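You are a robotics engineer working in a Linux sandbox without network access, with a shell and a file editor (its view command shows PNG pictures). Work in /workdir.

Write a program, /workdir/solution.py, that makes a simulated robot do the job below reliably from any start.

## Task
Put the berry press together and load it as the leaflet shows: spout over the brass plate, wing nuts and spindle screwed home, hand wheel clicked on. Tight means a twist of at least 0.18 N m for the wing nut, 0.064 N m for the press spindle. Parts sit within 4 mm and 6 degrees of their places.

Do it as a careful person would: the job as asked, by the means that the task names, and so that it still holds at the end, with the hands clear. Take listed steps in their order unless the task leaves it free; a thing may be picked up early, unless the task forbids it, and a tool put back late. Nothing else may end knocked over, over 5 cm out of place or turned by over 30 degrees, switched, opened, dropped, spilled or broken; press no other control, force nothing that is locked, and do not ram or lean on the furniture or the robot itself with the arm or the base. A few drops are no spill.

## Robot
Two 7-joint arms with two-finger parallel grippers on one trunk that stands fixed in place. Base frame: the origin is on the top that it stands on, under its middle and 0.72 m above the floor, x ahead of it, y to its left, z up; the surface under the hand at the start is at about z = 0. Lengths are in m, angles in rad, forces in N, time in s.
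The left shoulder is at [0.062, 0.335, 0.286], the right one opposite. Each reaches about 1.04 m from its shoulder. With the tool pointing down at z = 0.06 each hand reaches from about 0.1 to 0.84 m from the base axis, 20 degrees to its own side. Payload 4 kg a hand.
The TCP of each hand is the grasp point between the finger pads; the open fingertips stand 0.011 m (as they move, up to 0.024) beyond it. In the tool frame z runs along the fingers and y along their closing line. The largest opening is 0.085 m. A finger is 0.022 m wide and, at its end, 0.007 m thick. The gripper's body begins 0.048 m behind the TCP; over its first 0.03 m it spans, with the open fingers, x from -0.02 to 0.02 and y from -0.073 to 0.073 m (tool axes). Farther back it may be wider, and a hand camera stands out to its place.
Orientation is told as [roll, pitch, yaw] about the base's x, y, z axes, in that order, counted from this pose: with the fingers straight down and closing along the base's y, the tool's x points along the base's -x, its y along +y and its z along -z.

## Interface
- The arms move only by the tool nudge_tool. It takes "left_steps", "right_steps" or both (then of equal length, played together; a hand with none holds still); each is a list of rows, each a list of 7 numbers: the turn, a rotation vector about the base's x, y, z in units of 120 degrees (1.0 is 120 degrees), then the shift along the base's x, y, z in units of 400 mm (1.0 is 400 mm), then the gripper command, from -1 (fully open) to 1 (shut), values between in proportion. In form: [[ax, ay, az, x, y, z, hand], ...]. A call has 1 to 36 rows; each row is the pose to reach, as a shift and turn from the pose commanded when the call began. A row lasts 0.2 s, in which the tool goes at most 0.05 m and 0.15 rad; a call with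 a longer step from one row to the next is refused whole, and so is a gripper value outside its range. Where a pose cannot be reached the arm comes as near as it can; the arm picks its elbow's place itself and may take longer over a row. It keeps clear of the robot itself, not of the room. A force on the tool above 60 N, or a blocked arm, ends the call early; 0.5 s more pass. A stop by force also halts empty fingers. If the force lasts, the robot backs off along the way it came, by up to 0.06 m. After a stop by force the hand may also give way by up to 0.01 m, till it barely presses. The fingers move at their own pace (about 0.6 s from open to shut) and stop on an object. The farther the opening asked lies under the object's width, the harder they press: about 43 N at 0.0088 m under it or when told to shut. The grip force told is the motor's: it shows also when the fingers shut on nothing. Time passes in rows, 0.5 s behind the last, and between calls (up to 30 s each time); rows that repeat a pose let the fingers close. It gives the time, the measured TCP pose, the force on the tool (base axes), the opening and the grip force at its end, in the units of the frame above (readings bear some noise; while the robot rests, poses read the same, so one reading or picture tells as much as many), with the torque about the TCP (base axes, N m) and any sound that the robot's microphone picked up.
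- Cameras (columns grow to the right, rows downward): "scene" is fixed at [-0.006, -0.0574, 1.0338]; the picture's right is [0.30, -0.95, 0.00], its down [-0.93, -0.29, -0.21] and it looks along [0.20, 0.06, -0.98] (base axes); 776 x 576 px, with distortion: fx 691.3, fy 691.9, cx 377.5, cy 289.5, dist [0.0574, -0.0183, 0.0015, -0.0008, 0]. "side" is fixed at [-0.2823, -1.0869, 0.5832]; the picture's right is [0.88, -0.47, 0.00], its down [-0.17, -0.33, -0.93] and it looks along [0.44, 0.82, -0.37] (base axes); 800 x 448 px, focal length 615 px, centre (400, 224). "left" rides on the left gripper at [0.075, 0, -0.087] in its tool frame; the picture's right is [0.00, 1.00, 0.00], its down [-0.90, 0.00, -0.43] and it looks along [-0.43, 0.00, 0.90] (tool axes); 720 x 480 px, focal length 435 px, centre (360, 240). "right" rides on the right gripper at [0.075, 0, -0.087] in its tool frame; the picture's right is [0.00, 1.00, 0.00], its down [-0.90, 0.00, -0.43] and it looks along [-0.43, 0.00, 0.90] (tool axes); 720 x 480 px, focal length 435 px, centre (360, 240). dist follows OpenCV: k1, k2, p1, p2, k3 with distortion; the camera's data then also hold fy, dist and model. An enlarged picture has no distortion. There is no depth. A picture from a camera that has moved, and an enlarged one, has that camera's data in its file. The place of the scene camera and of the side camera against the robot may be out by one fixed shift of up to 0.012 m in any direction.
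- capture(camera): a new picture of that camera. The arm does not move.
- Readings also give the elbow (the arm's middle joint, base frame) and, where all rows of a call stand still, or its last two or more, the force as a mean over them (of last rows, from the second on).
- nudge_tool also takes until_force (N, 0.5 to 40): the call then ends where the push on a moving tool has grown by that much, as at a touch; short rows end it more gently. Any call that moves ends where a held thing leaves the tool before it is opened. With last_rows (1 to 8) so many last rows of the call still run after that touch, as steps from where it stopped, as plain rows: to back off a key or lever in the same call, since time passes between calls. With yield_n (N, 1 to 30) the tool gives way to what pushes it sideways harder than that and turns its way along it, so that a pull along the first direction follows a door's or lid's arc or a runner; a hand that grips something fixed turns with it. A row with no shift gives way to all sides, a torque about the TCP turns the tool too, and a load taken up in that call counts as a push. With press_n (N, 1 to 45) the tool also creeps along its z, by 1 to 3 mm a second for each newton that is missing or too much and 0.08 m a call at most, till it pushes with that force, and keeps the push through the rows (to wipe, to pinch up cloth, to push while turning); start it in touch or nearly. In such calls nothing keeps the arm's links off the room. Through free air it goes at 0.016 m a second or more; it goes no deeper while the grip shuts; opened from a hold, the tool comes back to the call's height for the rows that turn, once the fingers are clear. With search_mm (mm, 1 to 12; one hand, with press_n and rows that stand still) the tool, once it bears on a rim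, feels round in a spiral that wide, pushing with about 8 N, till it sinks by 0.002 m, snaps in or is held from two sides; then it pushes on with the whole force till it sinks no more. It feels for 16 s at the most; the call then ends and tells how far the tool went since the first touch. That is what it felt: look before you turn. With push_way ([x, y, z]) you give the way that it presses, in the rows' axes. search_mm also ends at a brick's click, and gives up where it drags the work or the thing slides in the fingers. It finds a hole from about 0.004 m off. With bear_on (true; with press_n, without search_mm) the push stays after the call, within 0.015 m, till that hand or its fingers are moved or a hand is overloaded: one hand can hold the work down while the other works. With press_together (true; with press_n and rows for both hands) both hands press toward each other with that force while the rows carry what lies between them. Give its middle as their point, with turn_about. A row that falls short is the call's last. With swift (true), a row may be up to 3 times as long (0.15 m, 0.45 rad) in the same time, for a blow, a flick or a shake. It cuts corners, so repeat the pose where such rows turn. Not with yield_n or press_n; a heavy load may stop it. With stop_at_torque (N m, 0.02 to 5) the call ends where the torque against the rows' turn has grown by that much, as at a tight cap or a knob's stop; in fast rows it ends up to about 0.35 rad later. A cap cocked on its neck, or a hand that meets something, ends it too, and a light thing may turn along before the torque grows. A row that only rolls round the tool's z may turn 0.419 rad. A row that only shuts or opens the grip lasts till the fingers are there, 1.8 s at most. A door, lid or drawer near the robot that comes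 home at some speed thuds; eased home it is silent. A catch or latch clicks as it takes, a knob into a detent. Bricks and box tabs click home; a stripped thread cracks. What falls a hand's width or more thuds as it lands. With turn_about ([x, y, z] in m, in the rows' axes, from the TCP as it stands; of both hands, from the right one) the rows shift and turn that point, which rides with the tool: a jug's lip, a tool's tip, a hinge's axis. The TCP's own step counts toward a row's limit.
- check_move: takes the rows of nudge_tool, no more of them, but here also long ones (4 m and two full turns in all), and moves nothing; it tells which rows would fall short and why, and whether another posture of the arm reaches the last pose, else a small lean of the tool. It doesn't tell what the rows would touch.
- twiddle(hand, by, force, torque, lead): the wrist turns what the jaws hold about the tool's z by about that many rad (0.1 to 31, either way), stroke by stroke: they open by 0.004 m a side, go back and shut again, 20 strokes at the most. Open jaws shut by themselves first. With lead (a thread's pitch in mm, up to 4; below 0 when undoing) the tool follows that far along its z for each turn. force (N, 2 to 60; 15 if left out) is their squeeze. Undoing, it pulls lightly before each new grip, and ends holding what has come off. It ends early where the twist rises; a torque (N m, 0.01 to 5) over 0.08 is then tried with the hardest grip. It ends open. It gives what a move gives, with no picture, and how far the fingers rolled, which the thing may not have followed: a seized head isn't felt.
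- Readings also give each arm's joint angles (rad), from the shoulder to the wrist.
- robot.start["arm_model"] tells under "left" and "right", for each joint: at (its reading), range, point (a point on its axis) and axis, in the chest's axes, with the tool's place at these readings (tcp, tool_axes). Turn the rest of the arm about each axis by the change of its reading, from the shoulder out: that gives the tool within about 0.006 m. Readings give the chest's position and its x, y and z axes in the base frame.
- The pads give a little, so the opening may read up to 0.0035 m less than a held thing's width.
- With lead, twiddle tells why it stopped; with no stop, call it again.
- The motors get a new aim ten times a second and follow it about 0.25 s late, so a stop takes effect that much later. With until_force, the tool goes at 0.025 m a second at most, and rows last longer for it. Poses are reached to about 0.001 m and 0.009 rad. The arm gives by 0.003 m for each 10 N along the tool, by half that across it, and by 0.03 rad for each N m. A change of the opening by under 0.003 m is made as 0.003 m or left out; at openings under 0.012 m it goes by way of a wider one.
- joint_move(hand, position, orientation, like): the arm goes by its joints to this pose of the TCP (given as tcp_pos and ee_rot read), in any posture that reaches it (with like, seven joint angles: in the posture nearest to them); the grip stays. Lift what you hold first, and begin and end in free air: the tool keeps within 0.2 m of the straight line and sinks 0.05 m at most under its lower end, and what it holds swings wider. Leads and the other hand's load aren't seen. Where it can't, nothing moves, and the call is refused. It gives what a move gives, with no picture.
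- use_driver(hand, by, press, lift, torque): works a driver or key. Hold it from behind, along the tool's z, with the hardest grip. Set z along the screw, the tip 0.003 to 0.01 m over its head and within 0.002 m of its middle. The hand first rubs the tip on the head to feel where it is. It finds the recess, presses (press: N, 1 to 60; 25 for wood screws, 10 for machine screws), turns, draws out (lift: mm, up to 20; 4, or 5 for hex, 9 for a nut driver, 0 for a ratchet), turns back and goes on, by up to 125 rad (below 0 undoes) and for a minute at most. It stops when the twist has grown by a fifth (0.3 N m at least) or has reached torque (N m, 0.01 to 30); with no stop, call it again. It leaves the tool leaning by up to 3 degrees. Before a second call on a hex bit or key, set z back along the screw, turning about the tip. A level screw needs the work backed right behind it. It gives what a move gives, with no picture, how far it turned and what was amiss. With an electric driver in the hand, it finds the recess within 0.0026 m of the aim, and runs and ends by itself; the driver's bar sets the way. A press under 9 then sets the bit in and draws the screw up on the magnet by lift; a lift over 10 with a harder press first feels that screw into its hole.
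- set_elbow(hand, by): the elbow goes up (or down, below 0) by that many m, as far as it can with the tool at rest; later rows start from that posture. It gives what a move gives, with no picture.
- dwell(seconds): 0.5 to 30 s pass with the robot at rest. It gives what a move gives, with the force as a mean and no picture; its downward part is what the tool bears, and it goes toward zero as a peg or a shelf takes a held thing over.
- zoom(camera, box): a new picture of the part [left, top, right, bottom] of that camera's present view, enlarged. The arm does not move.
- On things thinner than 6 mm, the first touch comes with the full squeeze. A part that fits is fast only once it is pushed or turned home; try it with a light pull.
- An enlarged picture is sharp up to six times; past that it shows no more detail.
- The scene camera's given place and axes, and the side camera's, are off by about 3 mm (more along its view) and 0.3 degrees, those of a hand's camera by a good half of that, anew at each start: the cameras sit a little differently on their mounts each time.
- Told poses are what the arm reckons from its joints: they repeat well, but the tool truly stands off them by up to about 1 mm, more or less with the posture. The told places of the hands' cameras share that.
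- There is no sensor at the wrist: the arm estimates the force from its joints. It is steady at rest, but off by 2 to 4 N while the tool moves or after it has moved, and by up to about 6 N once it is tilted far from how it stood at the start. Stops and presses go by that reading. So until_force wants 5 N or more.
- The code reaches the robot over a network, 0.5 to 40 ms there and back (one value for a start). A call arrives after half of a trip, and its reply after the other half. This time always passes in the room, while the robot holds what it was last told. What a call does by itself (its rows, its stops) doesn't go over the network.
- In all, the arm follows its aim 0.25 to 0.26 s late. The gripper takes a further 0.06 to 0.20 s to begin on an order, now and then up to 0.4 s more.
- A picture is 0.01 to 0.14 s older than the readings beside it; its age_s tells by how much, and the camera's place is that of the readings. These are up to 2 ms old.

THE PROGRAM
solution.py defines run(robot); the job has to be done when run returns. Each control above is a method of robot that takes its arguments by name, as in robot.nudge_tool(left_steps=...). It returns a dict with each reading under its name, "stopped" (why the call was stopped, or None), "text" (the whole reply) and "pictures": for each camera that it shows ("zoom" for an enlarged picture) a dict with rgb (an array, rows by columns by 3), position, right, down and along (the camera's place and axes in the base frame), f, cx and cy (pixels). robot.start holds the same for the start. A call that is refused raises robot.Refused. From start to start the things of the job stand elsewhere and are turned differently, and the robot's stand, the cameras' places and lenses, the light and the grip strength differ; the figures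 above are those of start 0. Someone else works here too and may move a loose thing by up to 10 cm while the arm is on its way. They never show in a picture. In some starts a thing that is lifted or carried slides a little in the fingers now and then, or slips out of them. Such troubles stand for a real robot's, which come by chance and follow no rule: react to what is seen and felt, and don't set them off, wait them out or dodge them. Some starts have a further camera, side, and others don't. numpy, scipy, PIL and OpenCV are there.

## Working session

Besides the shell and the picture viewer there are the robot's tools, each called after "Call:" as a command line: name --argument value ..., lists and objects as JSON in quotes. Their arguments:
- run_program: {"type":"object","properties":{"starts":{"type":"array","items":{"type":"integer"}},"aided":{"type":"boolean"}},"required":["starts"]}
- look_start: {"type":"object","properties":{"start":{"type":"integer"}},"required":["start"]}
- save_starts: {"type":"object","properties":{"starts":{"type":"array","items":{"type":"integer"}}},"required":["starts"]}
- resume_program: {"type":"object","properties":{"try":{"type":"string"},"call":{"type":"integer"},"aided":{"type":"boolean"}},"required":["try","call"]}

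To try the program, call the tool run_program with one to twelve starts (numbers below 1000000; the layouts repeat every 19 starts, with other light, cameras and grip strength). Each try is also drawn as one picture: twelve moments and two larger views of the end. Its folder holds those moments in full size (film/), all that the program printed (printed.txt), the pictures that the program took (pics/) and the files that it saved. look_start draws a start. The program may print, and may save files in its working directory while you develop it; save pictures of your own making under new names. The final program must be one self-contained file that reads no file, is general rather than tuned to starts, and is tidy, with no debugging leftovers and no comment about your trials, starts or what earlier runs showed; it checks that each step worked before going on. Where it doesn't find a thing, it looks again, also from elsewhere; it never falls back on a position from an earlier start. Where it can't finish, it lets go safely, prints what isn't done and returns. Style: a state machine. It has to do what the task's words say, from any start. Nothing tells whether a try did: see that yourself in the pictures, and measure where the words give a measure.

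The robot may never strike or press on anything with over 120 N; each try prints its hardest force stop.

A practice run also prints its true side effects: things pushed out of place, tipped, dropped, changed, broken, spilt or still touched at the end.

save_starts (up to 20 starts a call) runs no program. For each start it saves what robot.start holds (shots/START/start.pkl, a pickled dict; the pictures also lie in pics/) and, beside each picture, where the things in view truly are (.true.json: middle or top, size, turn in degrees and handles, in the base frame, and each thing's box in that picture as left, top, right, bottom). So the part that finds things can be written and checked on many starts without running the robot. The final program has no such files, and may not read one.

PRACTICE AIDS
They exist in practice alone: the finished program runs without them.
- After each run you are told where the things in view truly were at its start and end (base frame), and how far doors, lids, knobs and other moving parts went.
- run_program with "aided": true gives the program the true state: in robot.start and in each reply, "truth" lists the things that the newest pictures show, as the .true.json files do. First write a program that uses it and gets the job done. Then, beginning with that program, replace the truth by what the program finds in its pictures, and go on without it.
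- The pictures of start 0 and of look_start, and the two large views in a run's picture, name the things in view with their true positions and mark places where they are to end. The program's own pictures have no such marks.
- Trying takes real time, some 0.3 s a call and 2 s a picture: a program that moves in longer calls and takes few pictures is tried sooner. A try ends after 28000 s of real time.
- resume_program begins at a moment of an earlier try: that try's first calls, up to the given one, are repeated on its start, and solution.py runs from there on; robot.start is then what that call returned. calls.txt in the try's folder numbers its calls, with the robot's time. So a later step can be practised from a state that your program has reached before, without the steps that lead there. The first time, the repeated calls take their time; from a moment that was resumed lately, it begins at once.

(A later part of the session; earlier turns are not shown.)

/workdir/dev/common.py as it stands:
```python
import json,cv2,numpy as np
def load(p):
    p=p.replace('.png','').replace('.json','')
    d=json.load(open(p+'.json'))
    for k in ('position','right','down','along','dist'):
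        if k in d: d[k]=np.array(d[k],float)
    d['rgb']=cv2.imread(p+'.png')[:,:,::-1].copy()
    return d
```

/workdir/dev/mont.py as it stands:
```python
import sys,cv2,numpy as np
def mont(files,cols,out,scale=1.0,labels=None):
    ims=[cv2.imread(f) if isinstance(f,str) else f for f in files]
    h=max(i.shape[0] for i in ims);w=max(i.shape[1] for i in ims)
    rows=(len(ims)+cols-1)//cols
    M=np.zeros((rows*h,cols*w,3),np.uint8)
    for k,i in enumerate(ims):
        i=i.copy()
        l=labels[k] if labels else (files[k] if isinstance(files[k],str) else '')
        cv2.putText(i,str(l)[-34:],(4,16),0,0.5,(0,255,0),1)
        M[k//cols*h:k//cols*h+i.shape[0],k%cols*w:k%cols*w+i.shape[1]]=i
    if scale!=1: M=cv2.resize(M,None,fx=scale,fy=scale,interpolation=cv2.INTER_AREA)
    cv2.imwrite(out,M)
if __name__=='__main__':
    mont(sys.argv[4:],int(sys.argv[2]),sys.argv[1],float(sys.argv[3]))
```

```bash
cd /workdir && cat src/22_survey.py src/30_arm.py
```

```text
class Survey:
    """Views from high up, in which things are sought by their tint first and then by their edges."""

    CELL = 0.004
    GRID = np.stack(np.meshgrid(np.arange(0, 0.8, CELL), np.arange(-0.8, 0.8, CELL), 0.018, indexing="ij"), -1)[:, :, 0]

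    def __init__(self, views, robot_solids):
        self.views, self.looks, self.weights = views, [], []
        self.table = np.ones(self.GRID.shape[:2], bool)
        for view in views:
            red, green, blue = cv2.split(np.log(cv2.GaussianBlur(view.picture.rgb.astype(np.float32), (0, 0), 0.8) + 10))
            light = (red + green) / 2
            gy, gx = np.gradient(cv2.GaussianBlur(light, (0, 0), 1))
            xx, xy, yy = (cv2.GaussianBlur(v, (0, 0), 4) for v in (gx * gx, gx * gy, gy * gy))
            busy = 10 * np.sqrt(np.abs((xx + yy) / 2 - np.hypot((xx - yy) / 2, xy)))
            colour = np.dstack([red - green, green - blue, light])
            unhidden = np.pad(~view.covered(view.blockers + robot_solids)[1:-1, 1:-1], 1)
            middle = self._pixels(view, self.GRID[25:140, 65:-65])
            colour -= np.median(colour[middle][unhidden[middle]], axis=0)
            self.looks.append(np.dstack([colour, busy, (xx - yy) / (xx + yy + 1e-6)]))
            self.weights.append(unhidden.astype(np.float32))

    @staticmethod
    def _pixels(view, points):
        u, v, _ = view.project(points)
        return (np.clip(v + 0.5, 0, view.picture.height - 1).astype(int),
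                np.clip(u + 0.5, 0, view.picture.width - 1).astype(int))

    def explain(self, thing):
        """Make the pixels of a thing that was found count for less in the search for others."""
        for view, weights in zip(self.views, self.weights):
            weights[view.covered([(thing.shape, thing.pose)]) & (weights > 0)] = 0.15

    def bound(self, leaflet):
        """Leave out the floor: the leaflet stands in the middle of the table's far side."""
        away = self.GRID - leaflet.centre
        self.table = (away[..., 0] < 0.2) & (np.abs(away[..., 1]) < 0.67)

    def _likeness(self, maps, points):
        """For each point, how well the views agree that it has the tint, from -1 to 1."""
        total, count = 0, 0.5
        for view, likeness, weights in zip(self.views, maps, self.weights):
            pixels = self._pixels(view, points)
            seen = weights[pixels] > 0
            total, count = total + (2 * likeness[pixels] - 1) * seen, count + seen
        return (total - 0.35) / count

    def candidates(self, thing, tumbled=False):
        """Poses at which the thing may lie, each with its merit, the likeliest first."""
        shape, found = thing.shape, []
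        maps = [np.clip(look @ thing.tint[:-1] - thing.tint[-1], 0, 1) * weights
                for look, weights in zip(self.looks, self.weights)]
        plan = np.maximum(self._likeness(maps, self.GRID) + 0.7, 0)
        size = 0.4 * shape.radius / self.CELL
        blobs = (cv2.GaussianBlur(plan, (0, 0), size) - 0.9 * cv2.GaussianBlur(plan, (0, 0), 2 * size)) * self.table
        peaks = (blobs >= cv2.dilate(blobs, np.ones((5, 5), np.uint8))) & (blobs > 0.2 * blobs.max())
        skin = shape.surface[::len(shape.surface) // 50 + 1]
        for spot in self.GRID[peaks][np.argsort(-blobs[peaks])[:5]]:
            views = [view for view, weights in zip(self.views, self.weights) if weights[self._pixels(view, spot)]]
            views = sorted(views, key=lambda view: np.linalg.norm(view.eye - spot))[:4]
            if not views:
                continue
            poses = thing.guesses(spot, 0.15 * shape.radius, 1500, tumbled)
            poses[:, 2, 3] += 0.005 - thing.lowest(poses)
            poses = poses[np.argsort(-self._likeness(maps, apply(poses, skin)).mean(1))[:160:2]]
            poses, _ = fit(shape, poses, views, np.geomspace(max(5, 0.1 * shape.radius / MM), 3, 4), 60, ON_TABLE)
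            best, share = refine(thing, poses, views, free=thing.free)
            afloat = max(0, abs(thing.lowest(best) - 0.005) - 0.008) / 0.015
            like = self._likeness(maps, apply(best, skin)).mean()
            found.append((share * (1.3 + like) * len(views) / (len(views) + 1) / (1 + afloat), best))
        return sorted(found, key=lambda entry: -entry[0])


# ----------------------------------------------------------------------------
# The arms
# ----------------------------------------------------------------------------

DOWN = np.diag([-1.0, 1.0, -1.0])
CAMERA_MOUNT = pose((0.075, 0, -0.087), rot(-25.46 * DEG * Y) @ rot(90 * DEG * Z))
CAMERA_F, CAMERA_WIDTH, CAMERA_HEIGHT = 435, 720, 480
WIDE_OPEN = 85               # mm
SLACK, LET_GO = 12, 6        # mm by which the fingers open wider than a part, to take it and to let it go
HOVER = 0.01                 # m by which a part waits above its base for the last look
FIRST_STROKE = 270 * DEG     # how far a thread is started before the first new grip


class Setback(Exception):
    """A step did not work; the state machine decides how to go on."""


class Lost(Setback):
    """A thing is not where it was thought to be."""


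def tool_axes(yaw, lean=0.0, lean_to=None):
    """Fingers down with the camera on the side `yaw`, then the wrist leant toward `lean_to`."""
    lean_to = yaw if lean_to is None else lean_to
    return rot(lean * compass(lean_to + np.pi / 2)) @ rot((yaw + np.pi) * Z) @ DOWN


def between(start, goal, shares, extra_roll=0.0):
    """Poses on the way from start to goal: a straight line, a swing of the fingers and a roll about them."""
    shares = np.asarray(shares, float)[:, None]
    tilt = swing(start[:3, 2], goal[:3, 2])
    roll = rotvec((rot(tilt) @ start[:3, :3]).T @ goal[:3, :3])[2] + extra_roll
    axes = rot(shares * tilt) @ start[:3, :3] @ rot(shares * roll * Z)
    return pose(start[:3, 3] + shares * (goal[:3, 3] - start[:3, 3]), axes)


def stepped(poses, shift=0.04, swivel=0.13):
    """The way through the poses, without the first, cut into steps no longer than given."""
    steps = []
    for a, b in zip(poses[:-1], poses[1:]):
        count = int(max(np.linalg.norm(b[:3, 3] - a[:3, 3]) / shift, np.linalg.norm(rotvec(inv(a) @ b)) / swivel)) + 1
        steps.extend(between(a, b, np.arange(1, count + 1) / count))
    return np.array(steps)


class Chain:
    """The joints of one arm, to foresee its postures."""

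    def __init__(self, model, chest):
        self.at, self.limits = np.array(model["at"]), np.array(model["range"])
        self.points, self.axes = apply(chest, model["point"]), unit(model["axis"]) @ chest[:3, :3].T
        self.tool = chest @ pose(model["tcp"], rot(rotvec(np.array(model["tool_axes"]).T)))
        self.spins = np.cross(np.eye(3), self.axes[:, None])
        self.shoulder = self.points[1]
        corners = np.vstack([self.points[[1, 3, 5]], self.tool[:3, 3]])
        self.upper, self.fore, self.hand = np.linalg.norm(np.diff(corners, axis=0), axis=1)

    def forward(self, joints):
        change = (joints - self.at)[:, None, None]
        turns = np.eye(3) + np.sin(change) * self.spins + (1 - np.cos(change)) * self.spins @ self.spins
        links = pose(self.points - (turns @ self.points[..., None])[..., 0], turns)
        links = np.array(list(itertools.accumulate(links, np.matmul)))
        points = (links[:, :3, :3] @ self.points[..., None])[..., 0] + links[:, :3, 3]
        return links[-1] @ self.tool, points, (links[:, :3, :3] @ self.axes[..., None])[..., 0]

    def follow(self, joints, tools):
        """The last joint angles, and elbow and wrist along the way, as the tool runs through the poses.

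        None where a joint would come to its end.
        """
        bends = []
        room = np.minimum(0.04, np.minimum(joints - self.limits[:, 0], self.limits[:, 1] - joints) - 0.02)
        for goal in tools:
            for _ in range(8):
                tool, points, axes = self.forward(joints)
                error = np.r_[goal[:3, 3] - tool[:3, 3], np.cross(tool[:3, :3].T, goal[:3, :3].T).sum(0) / 2]
                if np.abs(error).max() < 0.004:
                    break
                jacobian = np.vstack([np.cross(axes, tool[:3, 3] - points).T, axes.T])
                joints = joints + jacobian.T @ np.linalg.solve(jacobian @ jacobian.T + 2e-4 * np.eye(6), error)
            else:
                return None
            if np.any(joints < self.limits[:, 0] + room) or np.any(joints > self.limits[:, 1] - room):
                return None
            bends.append(points[[3, 5]])
        return joints, np.array(bends)

    def strain(self, tools):
        """How awkward each tool pose is with the elbow up: near 0 for easy, 1 near a joint's end, else infinite."""
        reach = tools[..., :3, 3] - self.hand * tools[..., :3, 2] - self.shoulder
        span, out = np.linalg.norm(reach, axis=-1), unit(reach)
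        bend = np.arccos(np.clip((span ** 2 - self.upper ** 2 - self.fore ** 2) / (2 * self.upper * self.fore), -1, 1))
        rise = np.arctan2(self.fore * np.sin(bend), self.upper + self.fore * np.cos(bend))[..., None]
        hinge = unit(np.cross(Z, out))
        forearm = unit(reach - self.upper * (np.cos(rise) * out + np.sin(rise) * np.cross(out, hinge)))
        fingers = tools[..., :3, 2]
        middle = unit(forearm + fingers)
        hinge = hinge - 2 * middle * np.sum(middle * hinge, -1, keepdims=True)
        roll, wrist = angle(hinge, -tools[..., :3, 1]), angle(forearm, fingers)
        room = np.minimum.reduce([2.5 - bend, 0.4 * (bend - 0.4), 2.0 - wrist, 0.4 * (2.9 - roll), out[..., 0] + 0.2])
        return np.where(room > 0, np.exp(-np.maximum(room, 0) / 0.12) + 0.06 * roll, np.inf)


class Link:
    """The line to the robot, with the newest readings."""

    def __init__(self, robot):
        self.robot, self.readings = robot, robot.start

    def call(self, control, **arguments):
        try:
            reply = getattr(self.robot, control)(**arguments)
        except self.robot.Refused as refusal:
            raise Setback(f"{control} was refused: {refusal}") from refusal
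        if "left_tcp_pos" in reply:
            self.readings = reply
        return reply


class Arm:
    """One arm with its hand and camera."""

    def __init__(self, link, name, scene):
        start = link.robot.start
        self.link, self.name, self.scene = link, name, scene
        self.side = 1 if name == "left" else -1
        self.chain = Chain(start["arm_model"][name], pose(start["chest position"], np.array(start["chest axes"]).T))
        self.rest = pose((0.43, 0.47 * self.side, 0.38), tool_axes(0.35 * self.side))
        self.mount = CAMERA_MOUNT
        self.asked_gap = WIDE_OPEN
        self.held = None          # the part in the fingers
        self.in_hand = None       # its pose in the tool's axes
        self.hold = None          # the grip by which it was taken

    # Readings

    def reading(self, what):
        return np.array(self.link.readings[f"{self.name}_{what}"], float)

    @property
    def tool(self):
        return pose(self.reading("tcp_pos"), Rotation.from_euler("xyz", self.reading("ee_rot")).as_matrix() @ DOWN)

    @property
    def gap(self):
        return float(self.reading("finger_gap")) / MM

    def hand_solids(self):
        solids = [(finger_shape(round(self.gap)), self.tool), (PALM, self.tool)]
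        return solids + [(self.held.shape, self.tool @ self.in_hand)] if self.held else solids

    def arm_solids(self):
        shoulder, elbow, wrist = self.chain.forward(self.reading("joint angles"))[1][[1, 3, 5]]
        return [(UPPER_ARM, pose(shoulder, rot(swing(Z, elbow - shoulder)))),
                (FOREARM, pose(elbow, rot(swing(Z, wrist - elbow))))]

    # Plain moves

    def _rows(self, start, tools):
        turns = [np.zeros(3)]
        for vector in rotvec(tools[:, :3, :3] @ start[:3, :3].T):
            turns.append(min(vector, vector - 2 * np.pi * unit(vector), key=lambda v: np.linalg.norm(v - turns[-1])))
        turns = np.array(turns[1:]) / (120 * DEG)
        grip = np.full(len(tools), np.clip(1 - 2 * self.asked_gap / WIDE_OPEN, -1, 1))
        return {f"{self.name}_steps": np.column_stack([turns, (tools[:, :3, 3] - start[:3, 3]) / 0.4, grip]).tolist()}

    def run(self, tools, **options):
        """Play the poses as rows. Gives why the arm was stopped, or None."""
        start = self.tool
        for chunk in np.array_split(np.asarray(tools), (len(tools) + 35) // 36):
            while len(chunk):
                far = np.flatnonzero(np.linalg.norm(rotvec(inv(start) @ chunk), axis=1) > 2.9)
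                now, chunk = np.split(chunk, [far[0] if len(far) else len(chunk)])
                stopped = self.link.call("nudge_tool", **self._rows(start, now), **options)["stopped"]
                if stopped:
                    return stopped
                start = now[-1]
        return None

    def line(self, *goals, speed=0.1, **options):
        """Go straight through the goals, at `speed` m/s."""
        return self.run(stepped([self.tool, *goals], speed * 0.2, min(0.13, 0.03 + speed)), **options)

    def settle(self, goal):
        """Go to a pose close by and correct what error remains."""
        for _ in range(3):
            error = inv(goal) @ self.tool
            if np.linalg.norm(error[:3, 3]) < 0.3 * MM and np.linalg.norm(rotvec(error)) < 0.006:
                return
            self.line(goal, goal, speed=0.05)

    def grip(self, gap):
        self.asked_gap = gap
        self.run([self.tool])

    def release(self, gap):
        """Open the fingers; what they held is taken to be where it was let go."""
        if self.held:
            self.held.pose = self.tool @ self.in_hand
        self.held = self.in_hand = None
        self.grip(gap)

    # Planned moves

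    def body_points(self, gap=None):
        """Points on the hand, and on what it holds, in the tool's axes."""
        points = [finger_shape(round(max(self.gap, self.asked_gap) if gap is None else min(gap, WIDE_OPEN))).surface, PALM.surface]
        if self.held:
            points.append(apply(self.in_hand, self.held.shape.surface))
        return np.vstack(points)

    def _clear_way(self, tools, bends):
        """Whether hand and forearm keep well clear, or near the ends as clear as they are there."""
        room = self.scene.room(self, tools, self.body_points()[::3])
        travelled = np.r_[0, np.cumsum(np.linalg.norm(np.diff(tools[:, :2, 3], axis=0), axis=1))]
        need = np.minimum(room[0] + 0.1 * travelled, room[-1] + 0.1 * (travelled[-1] - travelled)) - 0.004
        forearm = bends[:, :1] + np.linspace(0.3, 1, 8)[:, None] * (bends[:, 1:] - bends[:, :1])
        return (np.all(room >= np.minimum(need, 0.02))
                and self.scene.room(self, pose()[None], forearm.reshape(-1, 3), far=0.07)[0] > 0.06)

    def reaches(self, tools):
        """Whether the robot finds every pose of this way in reach."""
        some = np.unique(np.linspace(0, len(tools) - 1, 36).round().astype(int))
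        return "fall short" not in self.link.call("check_move", **self._rows(self.tool, tools[some]))["text"]

    def route(self, goal, then=()):
        """A clear way to the goal from which the arm can go on straight through `then`, or None."""
        start, joints = self.tool, self.reading("joint angles")
        roll = rotvec((rot(swing(start[:3, 2], goal[:3, 2])) @ start[:3, :3]).T @ goal[:3, :3])[2]
        heights = [0] + [z for z in (0.14, 0.2, 0.26, 0.34, 0.42) if z > min(start[2, 3], goal[2, 3]) + 0.02]
        ways = []
        for extra, height in itertools.product((0, -np.copysign(2 * np.pi, roll)), heights):
            ends = [pose(Z * max(0, height - end[2, 3])) @ end for end in (start, goal)]
            count = int(max(abs(roll + extra) / 0.3, np.linalg.norm(goal[:3, 3] - start[:3, 3]) / 0.15)) + 2
            middle = list(between(*ends, np.linspace(0, 1, count), extra))
            way = stepped([start] + middle + [goal] if height else middle)
            posture = self.chain.follow(joints, way)
            onward = stepped([goal, *then]) if len(then) else way[:0]
            if posture and self.chain.follow(posture[0], onward):
                ways.append((len(way) + 15 * np.abs(posture[0][[4, 6]]).sum(), way, onward, posture[1]))
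        for _, way, onward, bends in sorted(ways, key=lambda entry: entry[0]):
            if self._clear_way(np.concatenate([[start], stepped([start, *way], 0.02)]), bends):
                if self.reaches(np.concatenate([way, onward])):
                    return way
        return None

    def travel(self, way):
        stopped = self.run(np.concatenate([way, way[-1:]]))
        if stopped or np.linalg.norm(self.tool[:3, 3] - way[-1][:3, 3]) > 0.008:
            raise Setback(f"the {self.name} arm did not arrive ({stopped})")

    def go(self, goal, then=()):
        """Travel to the goal if there is a way; tells whether there was."""
        way = self.route(goal, then)
        if way is not None:
            self.travel(way)
        return way is not None

    def rise(self, height):
        """Straight up, as far toward `height` as the arm gets."""
        way = stepped([self.tool, pose(Z * max(0, height - self.tool[2, 3])) @ self.tool], 0.03)
        while len(way) and not self.chain.follow(self.reading("joint angles"), way):
            way = way[:-1]
        if len(way):
            self.run(way)

    def park(self):
        """Go to the resting pose, out of the other arm's way, with the elbow up and the wrist unwound."""
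        def away():
            return np.abs(self.tool - self.rest).max() > 0.02

        if away() and not self.go(self.rest):
            self.rise(self.rest[2, 3])
        easy = np.array([-0.35, 0.1, 0, 1.55, 0, 1.5, 0])
        if away() or np.abs(self.reading("joint angles") - easy).max() > 0.7:
            self.link.call("joint_move", hand=self.name, position=self.rest[:3, 3].tolist(), like=easy.tolist(),
                           orientation=Rotation.from_matrix(self.rest[:3, :3] @ DOWN).as_euler("xyz").tolist())

    # The camera

    def look(self, at=None, radius=None):
        """A view from the hand's camera, enlarged about the point `at` if one is given."""
        camera = self.tool @ self.mount
        if at is None:
            data = self.link.call("capture", camera=self.name)["pictures"][self.name]
        else:
            x, y, depth = apply(inv(camera), at)
            depth = max(depth, 0.03)
            half = np.clip(CAMERA_F * radius / depth, 40, CAMERA_HEIGHT / 2) * np.array([1.5, 1])
            size = np.array([CAMERA_WIDTH, CAMERA_HEIGHT])
            middle = np.clip(size / 2 + CAMERA_F * np.array([x, y]) / depth, half, size - half)
            box = np.r_[middle - half, middle + half].round().astype(int).tolist()
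            data = self.link.call("zoom", camera=self.name, box=box)["pictures"]["zoom"]
        return View(Picture(data), camera, self.hand_solids()[:1] + self.scene.other(self).hand_solids()[:2])

    def calibrate(self):
        """Find how the camera sits on the hand from where it sees the finger pads."""
        views = [self.look(apply(self.tool, (0, side * 0.046, -0.008)), 0.022) for side in (-1, 1)]
        views = [View(view.picture, CAMERA_MOUNT) for view in views]
        pads = pad_shape(self.gap)
        starts = pose(list(itertools.product((-3 * MM, 0, 3 * MM), repeat=3)))
        found, scores = fit(pads, starts, views, (3, 2, 1.5, 1, 1, 0.5, 0.5, 0.3), 200, SHIFT_ONLY)
        found, scores = fit(pads, found[:1], views, (0.5, 0.5, 0.3, 0.3) + (0.15,) * 8)
        good = scores[0] > 0.6 and np.linalg.norm(rotvec(found[0])) < 1.5 * DEG
        if good:
            self.mount = inv(found[0]) @ CAMERA_MOUNT
        return good

    def inspect(self, at, *frames, variant=0):
        """Look at a point from two places side by side. For each (point, radius) in `frames`, gives both views."""
        far = max(0.2, 3 * min(radius for _, radius in frames))
        back = pose(-CAMERA_MOUNT[:3, 3] - far * rot(-(7 if self.held else 15) * DEG * Y) @ Z)
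        tools = pose(at, [tool_axes(yaw * DEG, lean * DEG) for lean in (0, 15, 30) for yaw in ALL_ROUND]) @ back
        pairs = np.stack([tools @ pose(side * 0.33 * far * Y) for side in (-1, 1)], 1)
        costs = (self.chain.strain(pairs).sum(1) + angle(tools[:, :3, 2], -Z)
                 + 0.1 * np.linalg.norm(rotvec(inv(self.tool) @ tools), axis=1)
                 + bool(variant) * np.random.default_rng(variant).uniform(0, 2, len(tools)))
        for pair in pairs[np.argsort(costs)[:min(30, np.isfinite(costs).sum())]]:
            first, second = sorted(pair, key=lambda tool: np.linalg.norm(tool[:3, 3] - self.tool[:3, 3]))
            if (self.scene.room(self, between(first, second, np.linspace(0, 1, 5)), self.body_points()).min() > 0.015
                    and self.go(first, [second])):
                views = [self.look(*frame) for frame in frames]
                self.travel(stepped([first, second]))
                return [[view, self.look(*frame)] for view, frame in zip(views, frames)]
        raise Setback(f"the {self.name} hand finds no place to look from")

    # Holding

    def take(self, part, grip):
        """From just before the part: look once more, close in and grasp."""
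        view = self.look(part.centre, part.shape.radius + 0.01).behind(self.scene.solids([part]))
        camera = view.camera
        seen, share = refine(part, (inv(camera) @ part.pose)[None], [view.within(camera)], 2, SIDEWAYS)
        if share < 0.6 * part.least_share or np.linalg.norm((camera @ seen - part.pose)[:3, 3]) > 2.5 * MM:
            raise Setback(f"the {part.name} is no longer where it was seen")
        part.pose = (camera @ seen + part.pose) / 2
        goal = part.pose @ grip.tool
        self.settle(goal @ pose(apply(inv(goal), self.tool[:3, 3]) * Z))
        if self.line(goal, speed=0.02, until_force=8):
            self.line(self.tool @ pose(-0.03 * Z))
            raise Setback(f"the fingers met something on the way to the {part.name}")
        self.settle(goal)
        self.grip(max(0, grip.width - part.squeeze))
        if not self.feels(grip):
            self.grip(min(WIDE_OPEN, grip.width + 12))
            self.line(self.tool @ pose(-0.03 * Z))
            raise Setback(f"the fingers did not close on the {part.name}")
        self.held, self.hold, self.in_hand = part, grip, inv(grip.tool)

    def feels(self, grip):
        """Whether the fingers have stopped on something as wide as the grip."""
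        return self.gap > self.asked_gap + 0.6 and abs(self.gap - grip.width + 1) < 4.5

    def check_hold(self):
        """See how the part sits in the fingers; gives how far it has slid, in m."""
        part = self.held
        centre = apply(self.in_hand, part.shape.centre)
        views = [self.look(apply(self.tool, centre), part.shape.radius + 0.008).within(self.tool)]
        seen, share = refine(part, self.in_hand[None], views, 3, IN_FINGERS)
        if not self.feels(self.hold):
            self.release(WIDE_OPEN)
            raise Setback(f"the {part.name} is no longer in the fingers")
        slid = np.linalg.norm(apply(seen - self.in_hand, part.shape.corners), axis=1).max()
        self.in_hand = seen
        return slid
```

```bash
cd /workdir && cat src/40_scene.py src/50_job.py
```

```text
# ----------------------------------------------------------------------------
# Planning where the hands go
# ----------------------------------------------------------------------------

def clearance(points, solids, far=0.03):
    """For each set of points, how far it stays from the solids, up to `far`."""
    room = np.full(len(points), far)
    low, high = points.min(1) - far, points.max(1) + far
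    for shape, at in solids:
        corners = apply(at, shape.corners)
        sets = np.flatnonzero(np.all((low < corners.max(0)) & (high > corners.min(0)), axis=1))
        local = apply(inv(at), points[sets])
        near = np.all((local > shape.corners.min(0) - far) & (local < shape.corners.max(0) + far), axis=2)
        if near.any():
            np.minimum.at(room, sets[np.nonzero(near)[0]], shape.distance(local[near]))
    return room


@functools.lru_cache(None)
def hand_points(width, slack):
    """Points on the fingertips, and on the rest of the hand, as it opens from `width` by `slack` mm."""
    fingers = np.vstack([finger_shape(round(min(gap, WIDE_OPEN))).surface for gap in (width, width + slack)])
    tips = fingers[:, 2] > (finger_reach(width) - 22) * MM
    return fingers[tips], np.vstack([fingers[~tips][::5], PALM.surface])


def tightness(tips, rest):
    """A cost for the room left at the fingertips and at the rest of the hand; infinite where they touch."""
    return np.where((tips > 0) & (rest > 2 * MM), np.exp(-np.abs(tips) / 0.002) + 2 * np.exp(-np.abs(rest) / 0.007), np.inf)


def standoff(part, grip):
    """The shift along the fingers that takes them from the grip to just before the part."""
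    nearest = apply(inv(grip.tool), part.shape.corners)[:, 2].min()
    return pose(-np.clip(finger_reach(grip.width) * MM - nearest + 0.015, 0.03, 0.05) * Z)


class Scene:
    """Everything that a hand has to keep clear of."""

    def __init__(self, link, things):
        self.things = things
        self.arms = [Arm(link, name, self) for name in HANDS]
        self.trunk = [(MAST, pose())] + [(COLUMN, pose(arm.chain.shoulder * [1, 1, 0])) for arm in self.arms]

    def other(self, arm):
        return self.arms[arm is self.arms[0]]

    def solids(self, without=()):
        """The things that lie where they were last seen, as shapes with poses."""
        without = [*without, *(arm.held for arm in self.arms)]
        return [(t.shape, t.pose) for t in self.things if t.pose is not None and t not in without]

    def room(self, arm, tools, points, without=(), far=0.03):
        """For each tool pose, how far the points (in the tool's axes) stay from everything, up to `far`.

        The other arm counts only if `arm` is given.
        """
        solids = self.solids(without) + self.trunk
        if arm:
            solids += self.other(arm).hand_solids() + self.other(arm).arm_solids()
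        world = apply(tools, points)
        return np.minimum(clearance(world, solids, far), world[..., 2].min(1))

    def crowding(self, tools, width, slack, part):
        tips, rest = hand_points(width, slack)
        return tightness(self.room(None, tools, tips, [part], 0.01), self.room(None, tools, rest, [part]))

    def placings(self, arm, part, in_hand, width):
        """The tool poses at which the part would be let go in its place, with their costs, the best first."""
        turns = turn(np.outer(np.arange(0, 360, 15 if part.twist else part.period or 15) * DEG, Z))
        tools = pose(part.fall * Z) @ part.seat @ turns @ inv(in_hand)
        lifted = pose((part.entry - part.fall + HOVER) * Z) @ tools
        costs = arm.chain.strain(tools) + arm.chain.strain(lifted)
        if part.twist:
            costs += sum(arm.chain.strain(tools @ turn(share * FIRST_STROKE * Z)) for share in (0.25, 0.5, 0.75, 1, 1))
        able = np.isfinite(costs)
        if able.any():
            costs[able] += np.maximum(*(self.crowding(at[able], width, LET_GO, part) for at in (tools, lifted)))
        return [(costs[i], tools[i]) for i in np.argsort(costs) if np.isfinite(costs[i])]

    def takeovers(self, part, holder, width):
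        """The grips by which a second hand could take the part from a hand at `holder` in the part's axes."""
        solids = [(finger_shape(round(min(gap, WIDE_OPEN))), holder) for gap in (width, width + SLACK)] + [(PALM, holder)]
        options = []
        for grip in part.grips:
            if grip.final and grip.tool[2, 2] < -0.999:
                tools = np.array([grip.tool, grip.tool @ pose(-0.015 * Z), grip.tool @ pose(-0.04 * Z)])
                rooms = (clearance(apply(tools, points), solids) for points in hand_points(grip.width, SLACK))
                options.append((grip.cost + tightness(*rooms).max(), grip))
        return sorted((option for option in options if np.isfinite(option[0])), key=lambda option: option[0])

    def pickups(self, part):
        """Yield arm, grip and opening for each way to pick the part up and carry on with it, the best first."""
        tools = part.pose @ np.array([grip.tool for grip in part.grips])
        queue, onward = [], {}
        for side, arm in enumerate(self.arms):
            costs = ([grip.cost for grip in part.grips] + 0.5 * angle(tools[:, :3, 2], -Z) ** 2
                     + np.maximum(arm.chain.strain(tools), arm.chain.strain(pose(0.05 * Z) @ tools))
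                     + 1.5 * max(0, -arm.side * part.centre[1]))
            queue += [(cost, side, i, 0) for i, cost in enumerate(costs) if np.isfinite(cost) and tools[i, 2, 2] < -0.4]
        heapq.heapify(queue)
        while queue:
            cost, side, i, gap = heapq.heappop(queue)
            arm, grip = self.arms[side], part.grips[i]
            if gap:
                yield arm, grip, gap
                continue
            if part.shape.distance(apply(grip.tool, np.vstack(hand_points(grip.width + 3, 0)))).min() < 0:
                continue
            way = tools[i] @ pose(np.outer((0, -0.015, -0.04), Z))
            crowding, slack = min((self.crowding(way, grip.width, slack, part).max() + 0.1 * (SLACK - slack), slack)
                                  for slack in (SLACK, LET_GO))
            if np.isfinite(crowding):
                in_hand = inv(grip.tool)
                key = side, (in_hand[:3, 0 if part.period else 2:].round(4) + 0.0).tobytes()
                if key not in onward:
                    onward[key] = (self.placings(arm, part, in_hand, grip.width) if grip.final
                                   else self.takeovers(part, grip.tool, grip.width))
                if onward[key]:
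                    gap = min(WIDE_OPEN, grip.width + slack)
                    heapq.heappush(queue, (cost + crowding + onward[key][0][0], side, i, gap))

    def meetings(self, giver):
        """Yield the giving hand's pose and the taking hand's grip for each way to hand a part over, the best first."""
        part, taker, holder = giver.held, self.other(giver), inv(giver.in_hand)
        spots = np.array(list(itertools.product((0.3, 0.37, 0.44), np.arange(-0.3, 0.31, 0.075), (0.07, 0.12, 0.2))))
        turns = [rot(yaw * DEG * Z) @ rot(roll * DEG * X) @ rot(pitch * DEG * Y)
                 for yaw in range(-60, 61, 20) for roll in (-20, 0, 20) for pitch in (-25, 0, 25)]
        frames = pose(spots[:, None], turns).reshape(-1, 4, 4)
        over_press = np.linalg.norm(frames[:, :2, 3] - part.foot.pose[:2, 3], axis=1) < 0.15
        options = []
        for cost, grip in self.takeovers(part, holder, giver.hold.width):
            up, toward_giver = -unit(holder[:3, 2] + grip.tool[:3, 2]), unit(grip.tool[:3, 2] - holder[:3, 2])
            leftward = giver.side * toward_giver
            poses = frames @ inv(pose(part.shape.centre, np.column_stack([np.cross(leftward, up), leftward, up])))
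            costs = (cost + giver.chain.strain(poses @ holder) + taker.chain.strain(poses @ grip.tool)
                     + taker.chain.strain(poses @ grip.tool @ pose(-0.1 * Z)) + 6 * frames[:, 2, 3] + over_press
                     + 0.5 * np.linalg.norm(rotvec(frames), axis=1)
                     + np.linalg.norm(frames[:, :3, 3] - giver.tool[:3, 3], axis=1))
            options += [(costs[i], poses[i], grip) for i in np.flatnonzero(np.isfinite(costs))]
        for _, at, grip in sorted(options, key=lambda option: option[0])[:4000]:
            way = at @ grip.tool @ pose([(0, 0, 0), (0, -0.05, -0.08), (0, 0.05, -0.08)])
            if (self.room(None, way, taker.body_points(grip.width + SLACK)[::5]).min() > 0.02
                    and self.room(None, (at @ holder)[None], giver.body_points()[::5]).min() > 0.02):
                yield at @ holder, grip


# ----------------------------------------------------------------------------
# The job, as a state machine
# ----------------------------------------------------------------------------

class State(enum.Enum):
    """Each state is carried out by the method of Job that has its name, which gives the next state."""

    PREPARE = enum.auto()
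    SURVEY = enum.auto()
    NEXT_PART = enum.auto()
    AIM = enum.auto()
    LOCATE = enum.auto()
    PICK = enum.auto()
    HAND_OVER = enum.auto()
    CARRY = enum.auto()
    SET_IN = enum.auto()
    SCREW = enum.auto()
    CLICK_ON = enum.auto()
    VERIFY = enum.auto()
    RECOVER = enum.auto()
    FINISH = enum.auto()
    DONE = enum.auto()


class Job:
    STATIONS = ((0.46, 0.47, 10), (0.58, 0.3, 15), (0.38, 0.26, 22), (0.5, 0.08, 10))   # camera x, |y|; lean
    LEAST_MERIT = 0.22
    MOST_SETBACKS = 3

    def __init__(self, robot):
        self.link = Link(robot)
        self.leaflet = Thing("leaflet", leaflet_shape(), WHITE, 360)
        self.foot = Thing("press foot", foot_shape(), RED, 360)
        self.parts = press_parts(self.foot)
        others = [Thing("socket", socket_shape(), BORED)] + [Thing("board", board_shape(), PINE, 180) for _ in range(2)]
        self.scene = Scene(self.link, [self.leaflet, self.foot, *self.parts, *others])
        self.arm = self.scene.arms[0]
        self.aimed = None         # the arm and the base that it has just measured
        self.setbacks = collections.Counter()
        self.trouble = None

    @property
    def part(self):
        """The part whose turn it is."""
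        return next((part for part in self.parts if not part.fitted), None)

    def run(self, state=State.PREPARE):
        while state is not State.DONE:
            try:
                state = getattr(self, state.name.lower())()
            except Setback as setback:
                self.trouble = setback
                self.setbacks[self.part] += 1
                state = State.RECOVER if self.setbacks[self.part] < self.MOST_SETBACKS else State.FINISH

    def use(self, arm):
        """Work with this arm, with the other one out of its way."""
        self.scene.other(arm).park()
        self.arm = arm
        return arm

    def move_press(self, foot_pose):
        """Note a new pose of the foot, with all that it carries."""
        for part in self.parts:
            if part.fitted:
                part.pose = foot_pose @ inv(self.foot.pose) @ part.pose
        self.foot.pose = foot_pose

    def measure_press(self, thing):
        """Measure the foot, and from close by one thing of the press; tells whether that was seen."""
        foot, frames = self.foot, [(self.foot.centre, 0.115)]
        if thing is not foot:
            frames.append((thing.centre, thing.shape.radius + 0.012))
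        wide, *close = self.arm.inspect(thing.centre, *frames, variant=self.setbacks[self.part])
        blockers = self.arm.hand_solids()[2:]
        at, share = refine(foot, foot.pose[None], [v.behind(blockers + self.scene.solids([foot])) for v in wide], 6, UPRIGHT)
        if share < foot.least_share:
            raise Lost("the press is no longer where it was seen")
        self.move_press(at)
        if close:
            at, share = refine(thing, thing.pose[None], [v.behind(blockers + self.scene.solids([thing])) for v in close[0]])
            if share < thing.least_share:
                return False
            thing.seen_at(at)
        self.aimed = self.arm, thing
        return True

    # The states

    def prepare(self):
        for arm in self.scene.arms:
            arm.rise(arm.rest[2, 3])
        for arm in sorted(self.scene.arms, key=lambda arm: -arm.side * arm.tool[1, 3]):
            arm.park()
            arm.calibrate()
        return State.SURVEY

    def survey(self):
        views = []
        for arm in self.scene.arms[::-1]:
            self.use(arm)
            for x, y, lean in self.STATIONS:
                if arm.go(pose((x, y * arm.side, 0.52), tool_axes(0, -lean * DEG)) @ pose(-CAMERA_MOUNT[:3, 3])):
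                    views.append(arm.look())
        survey = Survey(views, self.scene.trunk)
        for thing in sorted(self.scene.things, key=lambda thing: (thing is not self.leaflet, tuple(thing.tint) != RED)):
            found = [at for merit, at in survey.candidates(thing) if merit > self.LEAST_MERIT] if not getattr(thing, "fitted", False) else [thing.pose]
            if thing is self.foot and found:
                self.move_press(found[0])
            elif thing is not self.foot:
                thing.pose = found[0] if found else None
            if found:
                survey.explain(thing)
                if thing is self.leaflet:
                    survey.bound(thing)
            elif thing in (self.foot, self.part):
                raise Lost(f"the {thing.name} is not to be seen")
        self.aimed = None
        return State.NEXT_PART

    def next_part(self):
        return State.AIM if self.part else State.FINISH

    def aim(self):
        part = self.part
        if part.pose is None:
            raise Lost(f"the {part.name} has not been seen")
        part.seen_at(part.pose)
        nearest = self.scene.arms[int(part.centre[1] < 0)]
        picker, grip, _ = next(self.scene.pickups(part), (nearest, None, 0))
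        placer = picker if grip is None or grip.final else self.scene.other(picker)
        if self.aimed != (placer, part.base):
            self.use(placer)
            if not self.measure_press(part.base):
                raise Setback(f"the {part.base.name} is not to be seen in the press")
        self.use(picker)
        return State.LOCATE

    def locate(self):
        part = self.part
        views, = self.arm.inspect(part.centre, (part.centre, part.shape.radius + 0.012), variant=self.setbacks[part])
        starts = np.concatenate([[part.pose], part.guesses(part.centre, 0.002, 300, tumbled=True)])
        at, share = refine(part, starts, [view.behind(self.scene.solids([part])) for view in views])
        if share < part.least_share:
            raise Lost(f"the {part.name} is no longer where it was seen")
        part.seen_at(at)
        return State.PICK

    def pick(self):
        part = self.part
        for arm, grip, gap in itertools.islice(self.scene.pickups(part), 12):
            tool = part.pose @ grip.tool
            self.use(arm).asked_gap = gap
            if arm.go(tool @ standoff(part, grip), [tool, pose(0.03 * Z) @ tool]):
                arm.take(part, grip)
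                arm.line(pose(0.025 * Z) @ arm.tool, speed=0.05)
                arm.check_hold()
                return State.CARRY if grip.final else State.HAND_OVER
        raise Setback(f"no hand can get at the {part.name}")

    def hand_over(self):
        part, giver, taker = self.part, self.arm, self.scene.other(self.arm)
        for tool, grip in itertools.islice(self.scene.meetings(giver), 0, 150, 5):
            if not giver.go(tool, [tool @ pose(-0.06 * Z)]):
                continue
            giver.check_hold()
            part.pose = giver.tool @ giver.in_hand
            first, second, before, goal = part.pose @ grip.tool @ np.array(
                [pose((0, -0.05, -0.08)), pose((0, 0.05, -0.08)), standoff(part, grip), pose()])
            taker.asked_gap = WIDE_OPEN
            if taker.go(first, [second, before, goal]):
                break
        else:
            raise Setback(f"the hands find no way to pass the {part.name}")
        views = [taker.look(part.centre, part.shape.radius + 0.008)]
        taker.travel(stepped([first, second]))
        views.append(taker.look(part.centre, part.shape.radius + 0.008))
        part.pose, share = refine(part, part.pose[None], views, 3)
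        taker.asked_gap = min(WIDE_OPEN, grip.width + SLACK)
        taker.travel(stepped([second, part.pose @ grip.tool @ standoff(part, grip)], 0.015))
        taker.take(part, grip)
        giver.release(min(WIDE_OPEN, giver.hold.width + SLACK))
        giver.line(giver.tool @ pose(-0.06 * Z))
        self.use(taker).check_hold()
        return State.CARRY

    def carry(self):
        part, arm = self.part, self.arm
        lift = pose((part.entry - part.fall + HOVER) * Z)
        if not any(arm.go(lift @ tool, [tool]) for _, tool in self.scene.placings(arm, part, arm.in_hand, arm.hold.width)[:8]):
            raise Setback(f"the {arm.name} arm finds no way to bring the {part.name} to the press")
        for _ in range(4):
            slid = arm.check_hold()
            arm.settle(lift @ self.goal())
            if slid < 1.5 * MM:
                return State.SCREW if part.twist else State.CLICK_ON if part is self.parts[-1] else State.SET_IN
        raise Setback(f"the {part.name} keeps sliding in the fingers")

    def goal(self):
        """The tool pose, near its present one, at which the held part would be let go in its place."""
        part, seat = self.part, self.part.seat
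        now = inv(seat) @ self.arm.tool @ self.arm.in_hand
        yaw = rotvec(rot(swing(now[:3, 2], Z)) @ now[:3, :3])[2]
        if part.period and not part.twist:
            yaw = round(yaw / DEG / part.period) * part.period * DEG
        return pose(part.fall * Z) @ seat @ turn(yaw * Z) @ inv(self.arm.in_hand)

    def set_in(self):
        part, arm, goal = self.part, self.arm, self.goal()
        arm.line(goal, speed=0.012, until_force=6)
        if arm.tool[2, 3] > goal[2, 3] + 2.5 * MM:
            raise Setback(f"the {part.name} does not go down into its place")
        arm.release(max(13, arm.hold.width + LET_GO))
        part.pose = part.seat @ turn(heading((inv(part.seat) @ part.pose)[:3, 0]) * Z)
        arm.line(pose(0.035 * Z) @ arm.tool)
        return State.VERIFY

    def screw(self):
        return State.DONE

    def click_on(self):
        return State.DONE

    def verify(self):
        part = self.part
        self.arm.asked_gap = WIDE_OPEN
        self.measure_press(part)
        part.fitted = True
        return State.NEXT_PART

    def recover(self):
        return State.DONE

    def finish(self):
        return State.DONE


def run(robot):
    Job(robot).run()
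```

```bash
cd /workdir && cat dev/build.py dev/debug.py dev/core.py dev/show.py
```

```text
"""build.py [final | RUNDIR CALL [experiment.py]]"""
import sys,glob,pickle,base64
s=''.join(open(f).read() for f in sorted(glob.glob('/workdir/src/*.py')))
a=sys.argv[1:]
if a[:1]!=['final']:
    s+=open('/workdir/dev/debug.py').read()
    if a and not a[0].endswith('.py'):
        F,S=pickle.load(open(a[0]+'/fits.pkl','rb'));st,L,V=pickle.load(open(a[0]+'/log.pkl','rb'))
        n,name,snap=[x for x in S if x[0]<=int(a[1])][-1];print('resume',n,name)
        st=dict(st);[st.update({k:v for k,v in r.items() if k not in('truth','text')}) for c,_,r in L[:int(a[1])]]
        s+=f"import base64\nRESUME=pickle.loads(base64.b64decode({base64.b64encode(pickle.dumps((name,snap,st)))!r}))\n"
    if a and a[-1].endswith('.py'): s+=open(a[-1]).read()
open('/workdir/solution.py','w').write(s);compile(s,'solution.py','exec')


# ---- development only ----
import pickle,time,os,sys,traceback
np.set_printoptions(precision=4,suppress=True,linewidth=200)
LOG=[];VIEWS=[];TAG=[''];FITS=[];SNAPS=[];JOB=[None];TXT=[];TRUTH={}
def say(*a,loud=False):
    s=' '.join(str(x) for x in a);TXT.append(s)
    if loud: print(s[:230])
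def fmt(T): return f"{(T[:3,3]/MM).round(1)} tilt {angle(T[:3,2],Z)/DEG:.1f} yaw {heading(T[:3,0])/DEG:.1f}"
_call=Link.call
def _logged(self,control,**a):
    try: r=_call(self,control,**a)
    except Setback as e: LOG.append((control,a,{'refused':str(e)}));say('REFUSED',e,loud=True);raise
    LOG.append((control,a,{k:v for k,v in r.items() if k!='pictures'}))
    if r.get('truth'): TRUTH['now']=r['truth']
    if control in('nudge_tool','twiddle','joint_move','dwell','check_move'):
        extra=[l.replace("; the commanded pose now lies on the row's line, as far along as the tool got",'').replace('the force on the tool changed by as much as was asked','FORCE') for l in r['text'].split('\n') if not l.startswith(('left_','right_','left joints','right joints','chest','time','every row'))]
        opt={k:v for k,v in a.items() if not k.endswith('steps') and control!='joint_move'}
        h=a.get('hand') or ('left' if 'left_steps' in a else 'right' if 'right_steps' in a else JOB[0].arm.name)
        one=len(a.get(h+'_steps',[]))==1
        if extra or opt or one or control=='joint_move': say('    #',len(LOG),control,h,opt,extra,*([f"z {r[h+'_tcp_pos'][2]/MM:.1f} F",np.round(r[h+'_force'],1),'M',np.round(r[h+'_torque'],3),f"gap {r[h+'_finger_gap']/MM:.1f} grip {r[h+'_gripper_force']} q7 {r[h+'_joint angles'][6]}"] if h+'_force' in r else []))
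    return r
Link.call=_logged
_look=Arm.look
def _looked(self,*a,**k):
    v=_look(self,*a,**k);v.picture.n=len(VIEWS);VIEWS.append(dict(tag=TAG[0],arm=self.name,camera=v.camera,tool=self.tool,gap=self.gap,call=len(LOG),at=a,in_hand=self.in_hand,truth=TRUTH.get('now')));return v
Arm.look=_looked
_refine=refine
def refine(thing,starts,views,reach=6,free=ANY_WAY):
    T,s=_refine(thing,starts,views,reach,free)
    who=sys._getframe(1).f_code.co_name
    if who!='candidates':
        V=VIEWS[views[-1].picture.n];W=V['camera']@inv(views[-1].camera)
        names={id(t.shape):t.name for t in JOB[0].scene.things};names.update({id(finger_shape(g)):g for g in {round(v['gap']) for v in VIEWS[-6:]}|{round(a.gap) for a in JOB[0].scene.arms}});names[id(PALM)]='palm'
        FITS.append(dict(name=thing.name,who=who,views=[v.picture.n for v in views],T=W@T,start=W@starts[0],share=s,frame=W,free=free,reach=reach,blockers=[[(names.get(id(b)),W@at) for b,at in v.blockers] for v in views]))
        c=apply(W@T,thing.shape.centre);tr=[t for t in V['truth'] or [] if t['name']==thing.name];e=''
        if tr: t=min(tr,key=lambda t:np.linalg.norm(c-t['centre']));e=f"err {((c-t['centre'])/MM).round(1)} ttilt {t.get('tilt',0)}"
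        d=apply(T,thing.shape.centre)-apply(starts[0],thing.shape.centre)
        say(f"   fit{len(FITS)-1} {who} {thing.name} s {s:.2f} d {(d/MM).round(1)} r {(rotvec(T@inv(starts[0]))/DEG).round(1)} at {fmt(W@T)}",e)
    return T,s
def snap(job): return dict(poses=[t.pose for t in job.scene.things],fitted=[p.fitted for p in job.parts],arm=job.arm.name,arms=[(a.mount,a.asked_gap,a.held and job.parts.index(a.held),a.in_hand,a.hold and tuple(a.hold)) for a in job.scene.arms])
def restore(job,s):
    for t,p in zip(job.scene.things,s['poses']): t.pose=p
    for t,p in zip(job.parts,s['fitted']): t.fitted=p
    for a,(m,g,h,i,hold) in zip(job.scene.arms,s['arms']):
        a.mount,a.asked_gap,a.held,a.in_hand,a.hold=m,g,None if h is None else job.parts[h],i,hold and Grip(*hold)
        if a.name==s['arm']: job.arm=a
def _wrap(name):
    f=getattr(Job,name)
    def g(self):
        TAG[0]=name+' '+(self.part.name if self.part else '');SNAPS.append((len(LOG),name,snap(self)))
        say(f"[{len(LOG)} t{self.link.readings['time']:.0f} cpu{time.process_time():.0f}] {TAG[0].upper()} {self.arm.name}")
        try: return f(self)
        except Setback as e: say(f"  [{len(LOG)}] SETBACK in {TAG[0]}: {e}",loud=True);raise
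    setattr(Job,name,g)
_take=Arm.take
def _took(self,part,grip):
    say(f"   take {self.name} w {grip.width} cost {grip.cost:.2f} final {grip.final} lean {angle(grip.tool[:3,2],-Z)/DEG:.0f} worldlean {angle((part.pose@grip.tool)[:3,2],-Z)/DEG:.0f} q {self.reading('joint angles').round(2)}");return _take(self,part,grip)
Arm.take=_took
RESUME=None;EXPERIMENT=None
def run(robot):
    t0=time.time()
    for s in State:
        if s is not State.DONE: _wrap(s.name.lower())
    job=None
    try:
        if RESUME:
            for k,v in RESUME[2].items(): robot.start.setdefault(k,v)
        job=JOB[0]=Job(robot)
        if RESUME: restore(job,RESUME[1])
        if EXPERIMENT: EXPERIMENT(job)
        elif RESUME: job.run(State[RESUME[0].upper()])
        else: job.run()
    except Exception: say(traceback.format_exc());print(traceback.format_exc()[-900:])
    finally:
        say(f"fitted {sum(p.fitted for p in job.parts)}/11 real {time.time()-t0:.0f} cpu {time.process_time():.0f}",loud=True)
        open('log.txt','w').write('\n'.join(TXT)+'\n')
        pickle.dump(({a:b for a,b in robot.start.items() if a!='pictures'},LOG,VIEWS),open('log.pkl','wb'));pickle.dump((FITS,SNAPS),open('fits.pkl','wb'))
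import sys,glob,json,pickle,time
sys.path.insert(0,'/workdir/dev')
from common import load
from mont import mont
for _f in sorted(glob.glob('/workdir/src/*.py')): exec(compile(open(_f).read(),_f,'exec'))
np.set_printoptions(precision=3,suppress=True,linewidth=200)
def draw(view,items,edges=False,crop=None):
    im=view.picture.rgb[:,:,::-1].copy(); k=1;o=np.zeros(2)
    if crop:
        sh,T=items[0]; u,v,d=view.project(apply(T,sh.centre)); r=sh.radius*1.35*view.picture.f/d; k=crop/2/r; o=np.array([u-r,v-r])
        im=cv2.warpAffine(im,np.array([[k,0,-k*o[0]],[0,k,-k*o[1]]]),(crop,crop),flags=cv2.INTER_CUBIC)
    if edges:
        for e in (view.picture.edges[1:]-o)*k: cv2.circle(im,(int(e[0]+.5),int(e[1]+.5)),0,(255,200,0),-1)
    for sh,T in items:
        P,c=view.sight(sh,T[None],np.arange(len(sh.points))); u,v,_=view.project(apply(T,P[0][c[0]]))
        for a,b in zip((u-o[0])*k,(v-o[1])*k):
            if abs(a)<3000 and abs(b)<3000: cv2.circle(im,(int(a*16),int(b*16)),16,(0,255,0),-1,cv2.LINE_AA,4)
    return im
def load_run(d):
    start,LOG,VIEWS=pickle.load(open(d+'/log.pkl','rb'))
    pics=[p for p in sorted(glob.glob(d+'/pics/*.png'),key=lambda p:int(p.split('/')[-1].split('_')[0])) if '/000_' not in p]
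    for v,p in zip(VIEWS,pics): v['file']=p
    return start,LOG,VIEWS
def mkview(v):
    return View(Picture(load(v['file'])),v['camera'],[(finger_shape(round(v['gap'])),v['tool'])])
def fmt(T): return f"{(T[:3,3]/MM).round(1)} tilt {angle(T[:3,2],Z)/DEG:.1f} yaw {heading(T[:3,0])/DEG:.1f}"
class Fake:
    class Refused(Exception): pass
    def __init__(s,st): s.start=st
    def check_move(s,**k): return {'text':''}
def job_at(d,call):
    F,S=pickle.load(open(d+'/fits.pkl','rb'));st,L,V=load_run(d);st=dict(st)
    for c,_,r in L[:call]: st.update(r)
    job=Job(Fake(st));s=[x for x in S if x[0]<=call][-1][2]
    for t,p in zip(job.scene.things,s['poses']): t.pose=p
    for t,p in zip(job.parts,s['fitted']): t.fitted=p
    for a,(m,g,h,i,hold) in zip(job.scene.arms,s['arms']):
        a.mount,a.asked_gap,a.held,a.in_hand,a.hold=m,g,None if h is None else job.parts[h],i,hold and Grip(*hold)
        if a.name==s['arm']: job.arm=a
    return job
@functools.lru_cache(None)
def _things(d): return {t.name:t for t in job_at(d,0).scene.things}
def get_fit(d,i):
    f=pickle.load(open(d+'/fits.pkl','rb'))[0][i];V=load_run(d)[2];T=_things('/workdir/runs/008_start0')
    views=[View(Picture(load(V[n]['file'])),V[n]['camera'],[(PALM if b=='palm' else finger_shape(b) if isinstance(b,int) else T[b].shape,at) for b,at in bl if b is not None]) for n,bl in zip(f['views'],f['blockers'])]
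    f['truth']=[t for t in V[f['views'][-1]]['truth'] or [] if t['name']==f['name']]
    return f,T[f['name']],views
"""show.py [size] RUN:i,j ... draws fits"""
from core import *
a=sys.argv[1:];size=int(a.pop(0)) if a[0].isdigit() else 0;ims=[];lab=[]
for x in a:
    d,ii=x.split(':')
    for i in ii.split(','):
        f,th,views=get_fit('/workdir/runs/'+d,int(i))
        for v in views: ims.append(draw(v,[(th.shape,f['T'])],crop=size or None));lab.append(f"{d} {i} {f['who']} {f['share']:.2f}")
if not size: ims=[cv2.resize(i,(600,400),interpolation=cv2.INTER_AREA) for i in ims]
mont(ims,min(len(ims),1800//(size or 600)),'/workdir/view/a.png',labels=lab)
```

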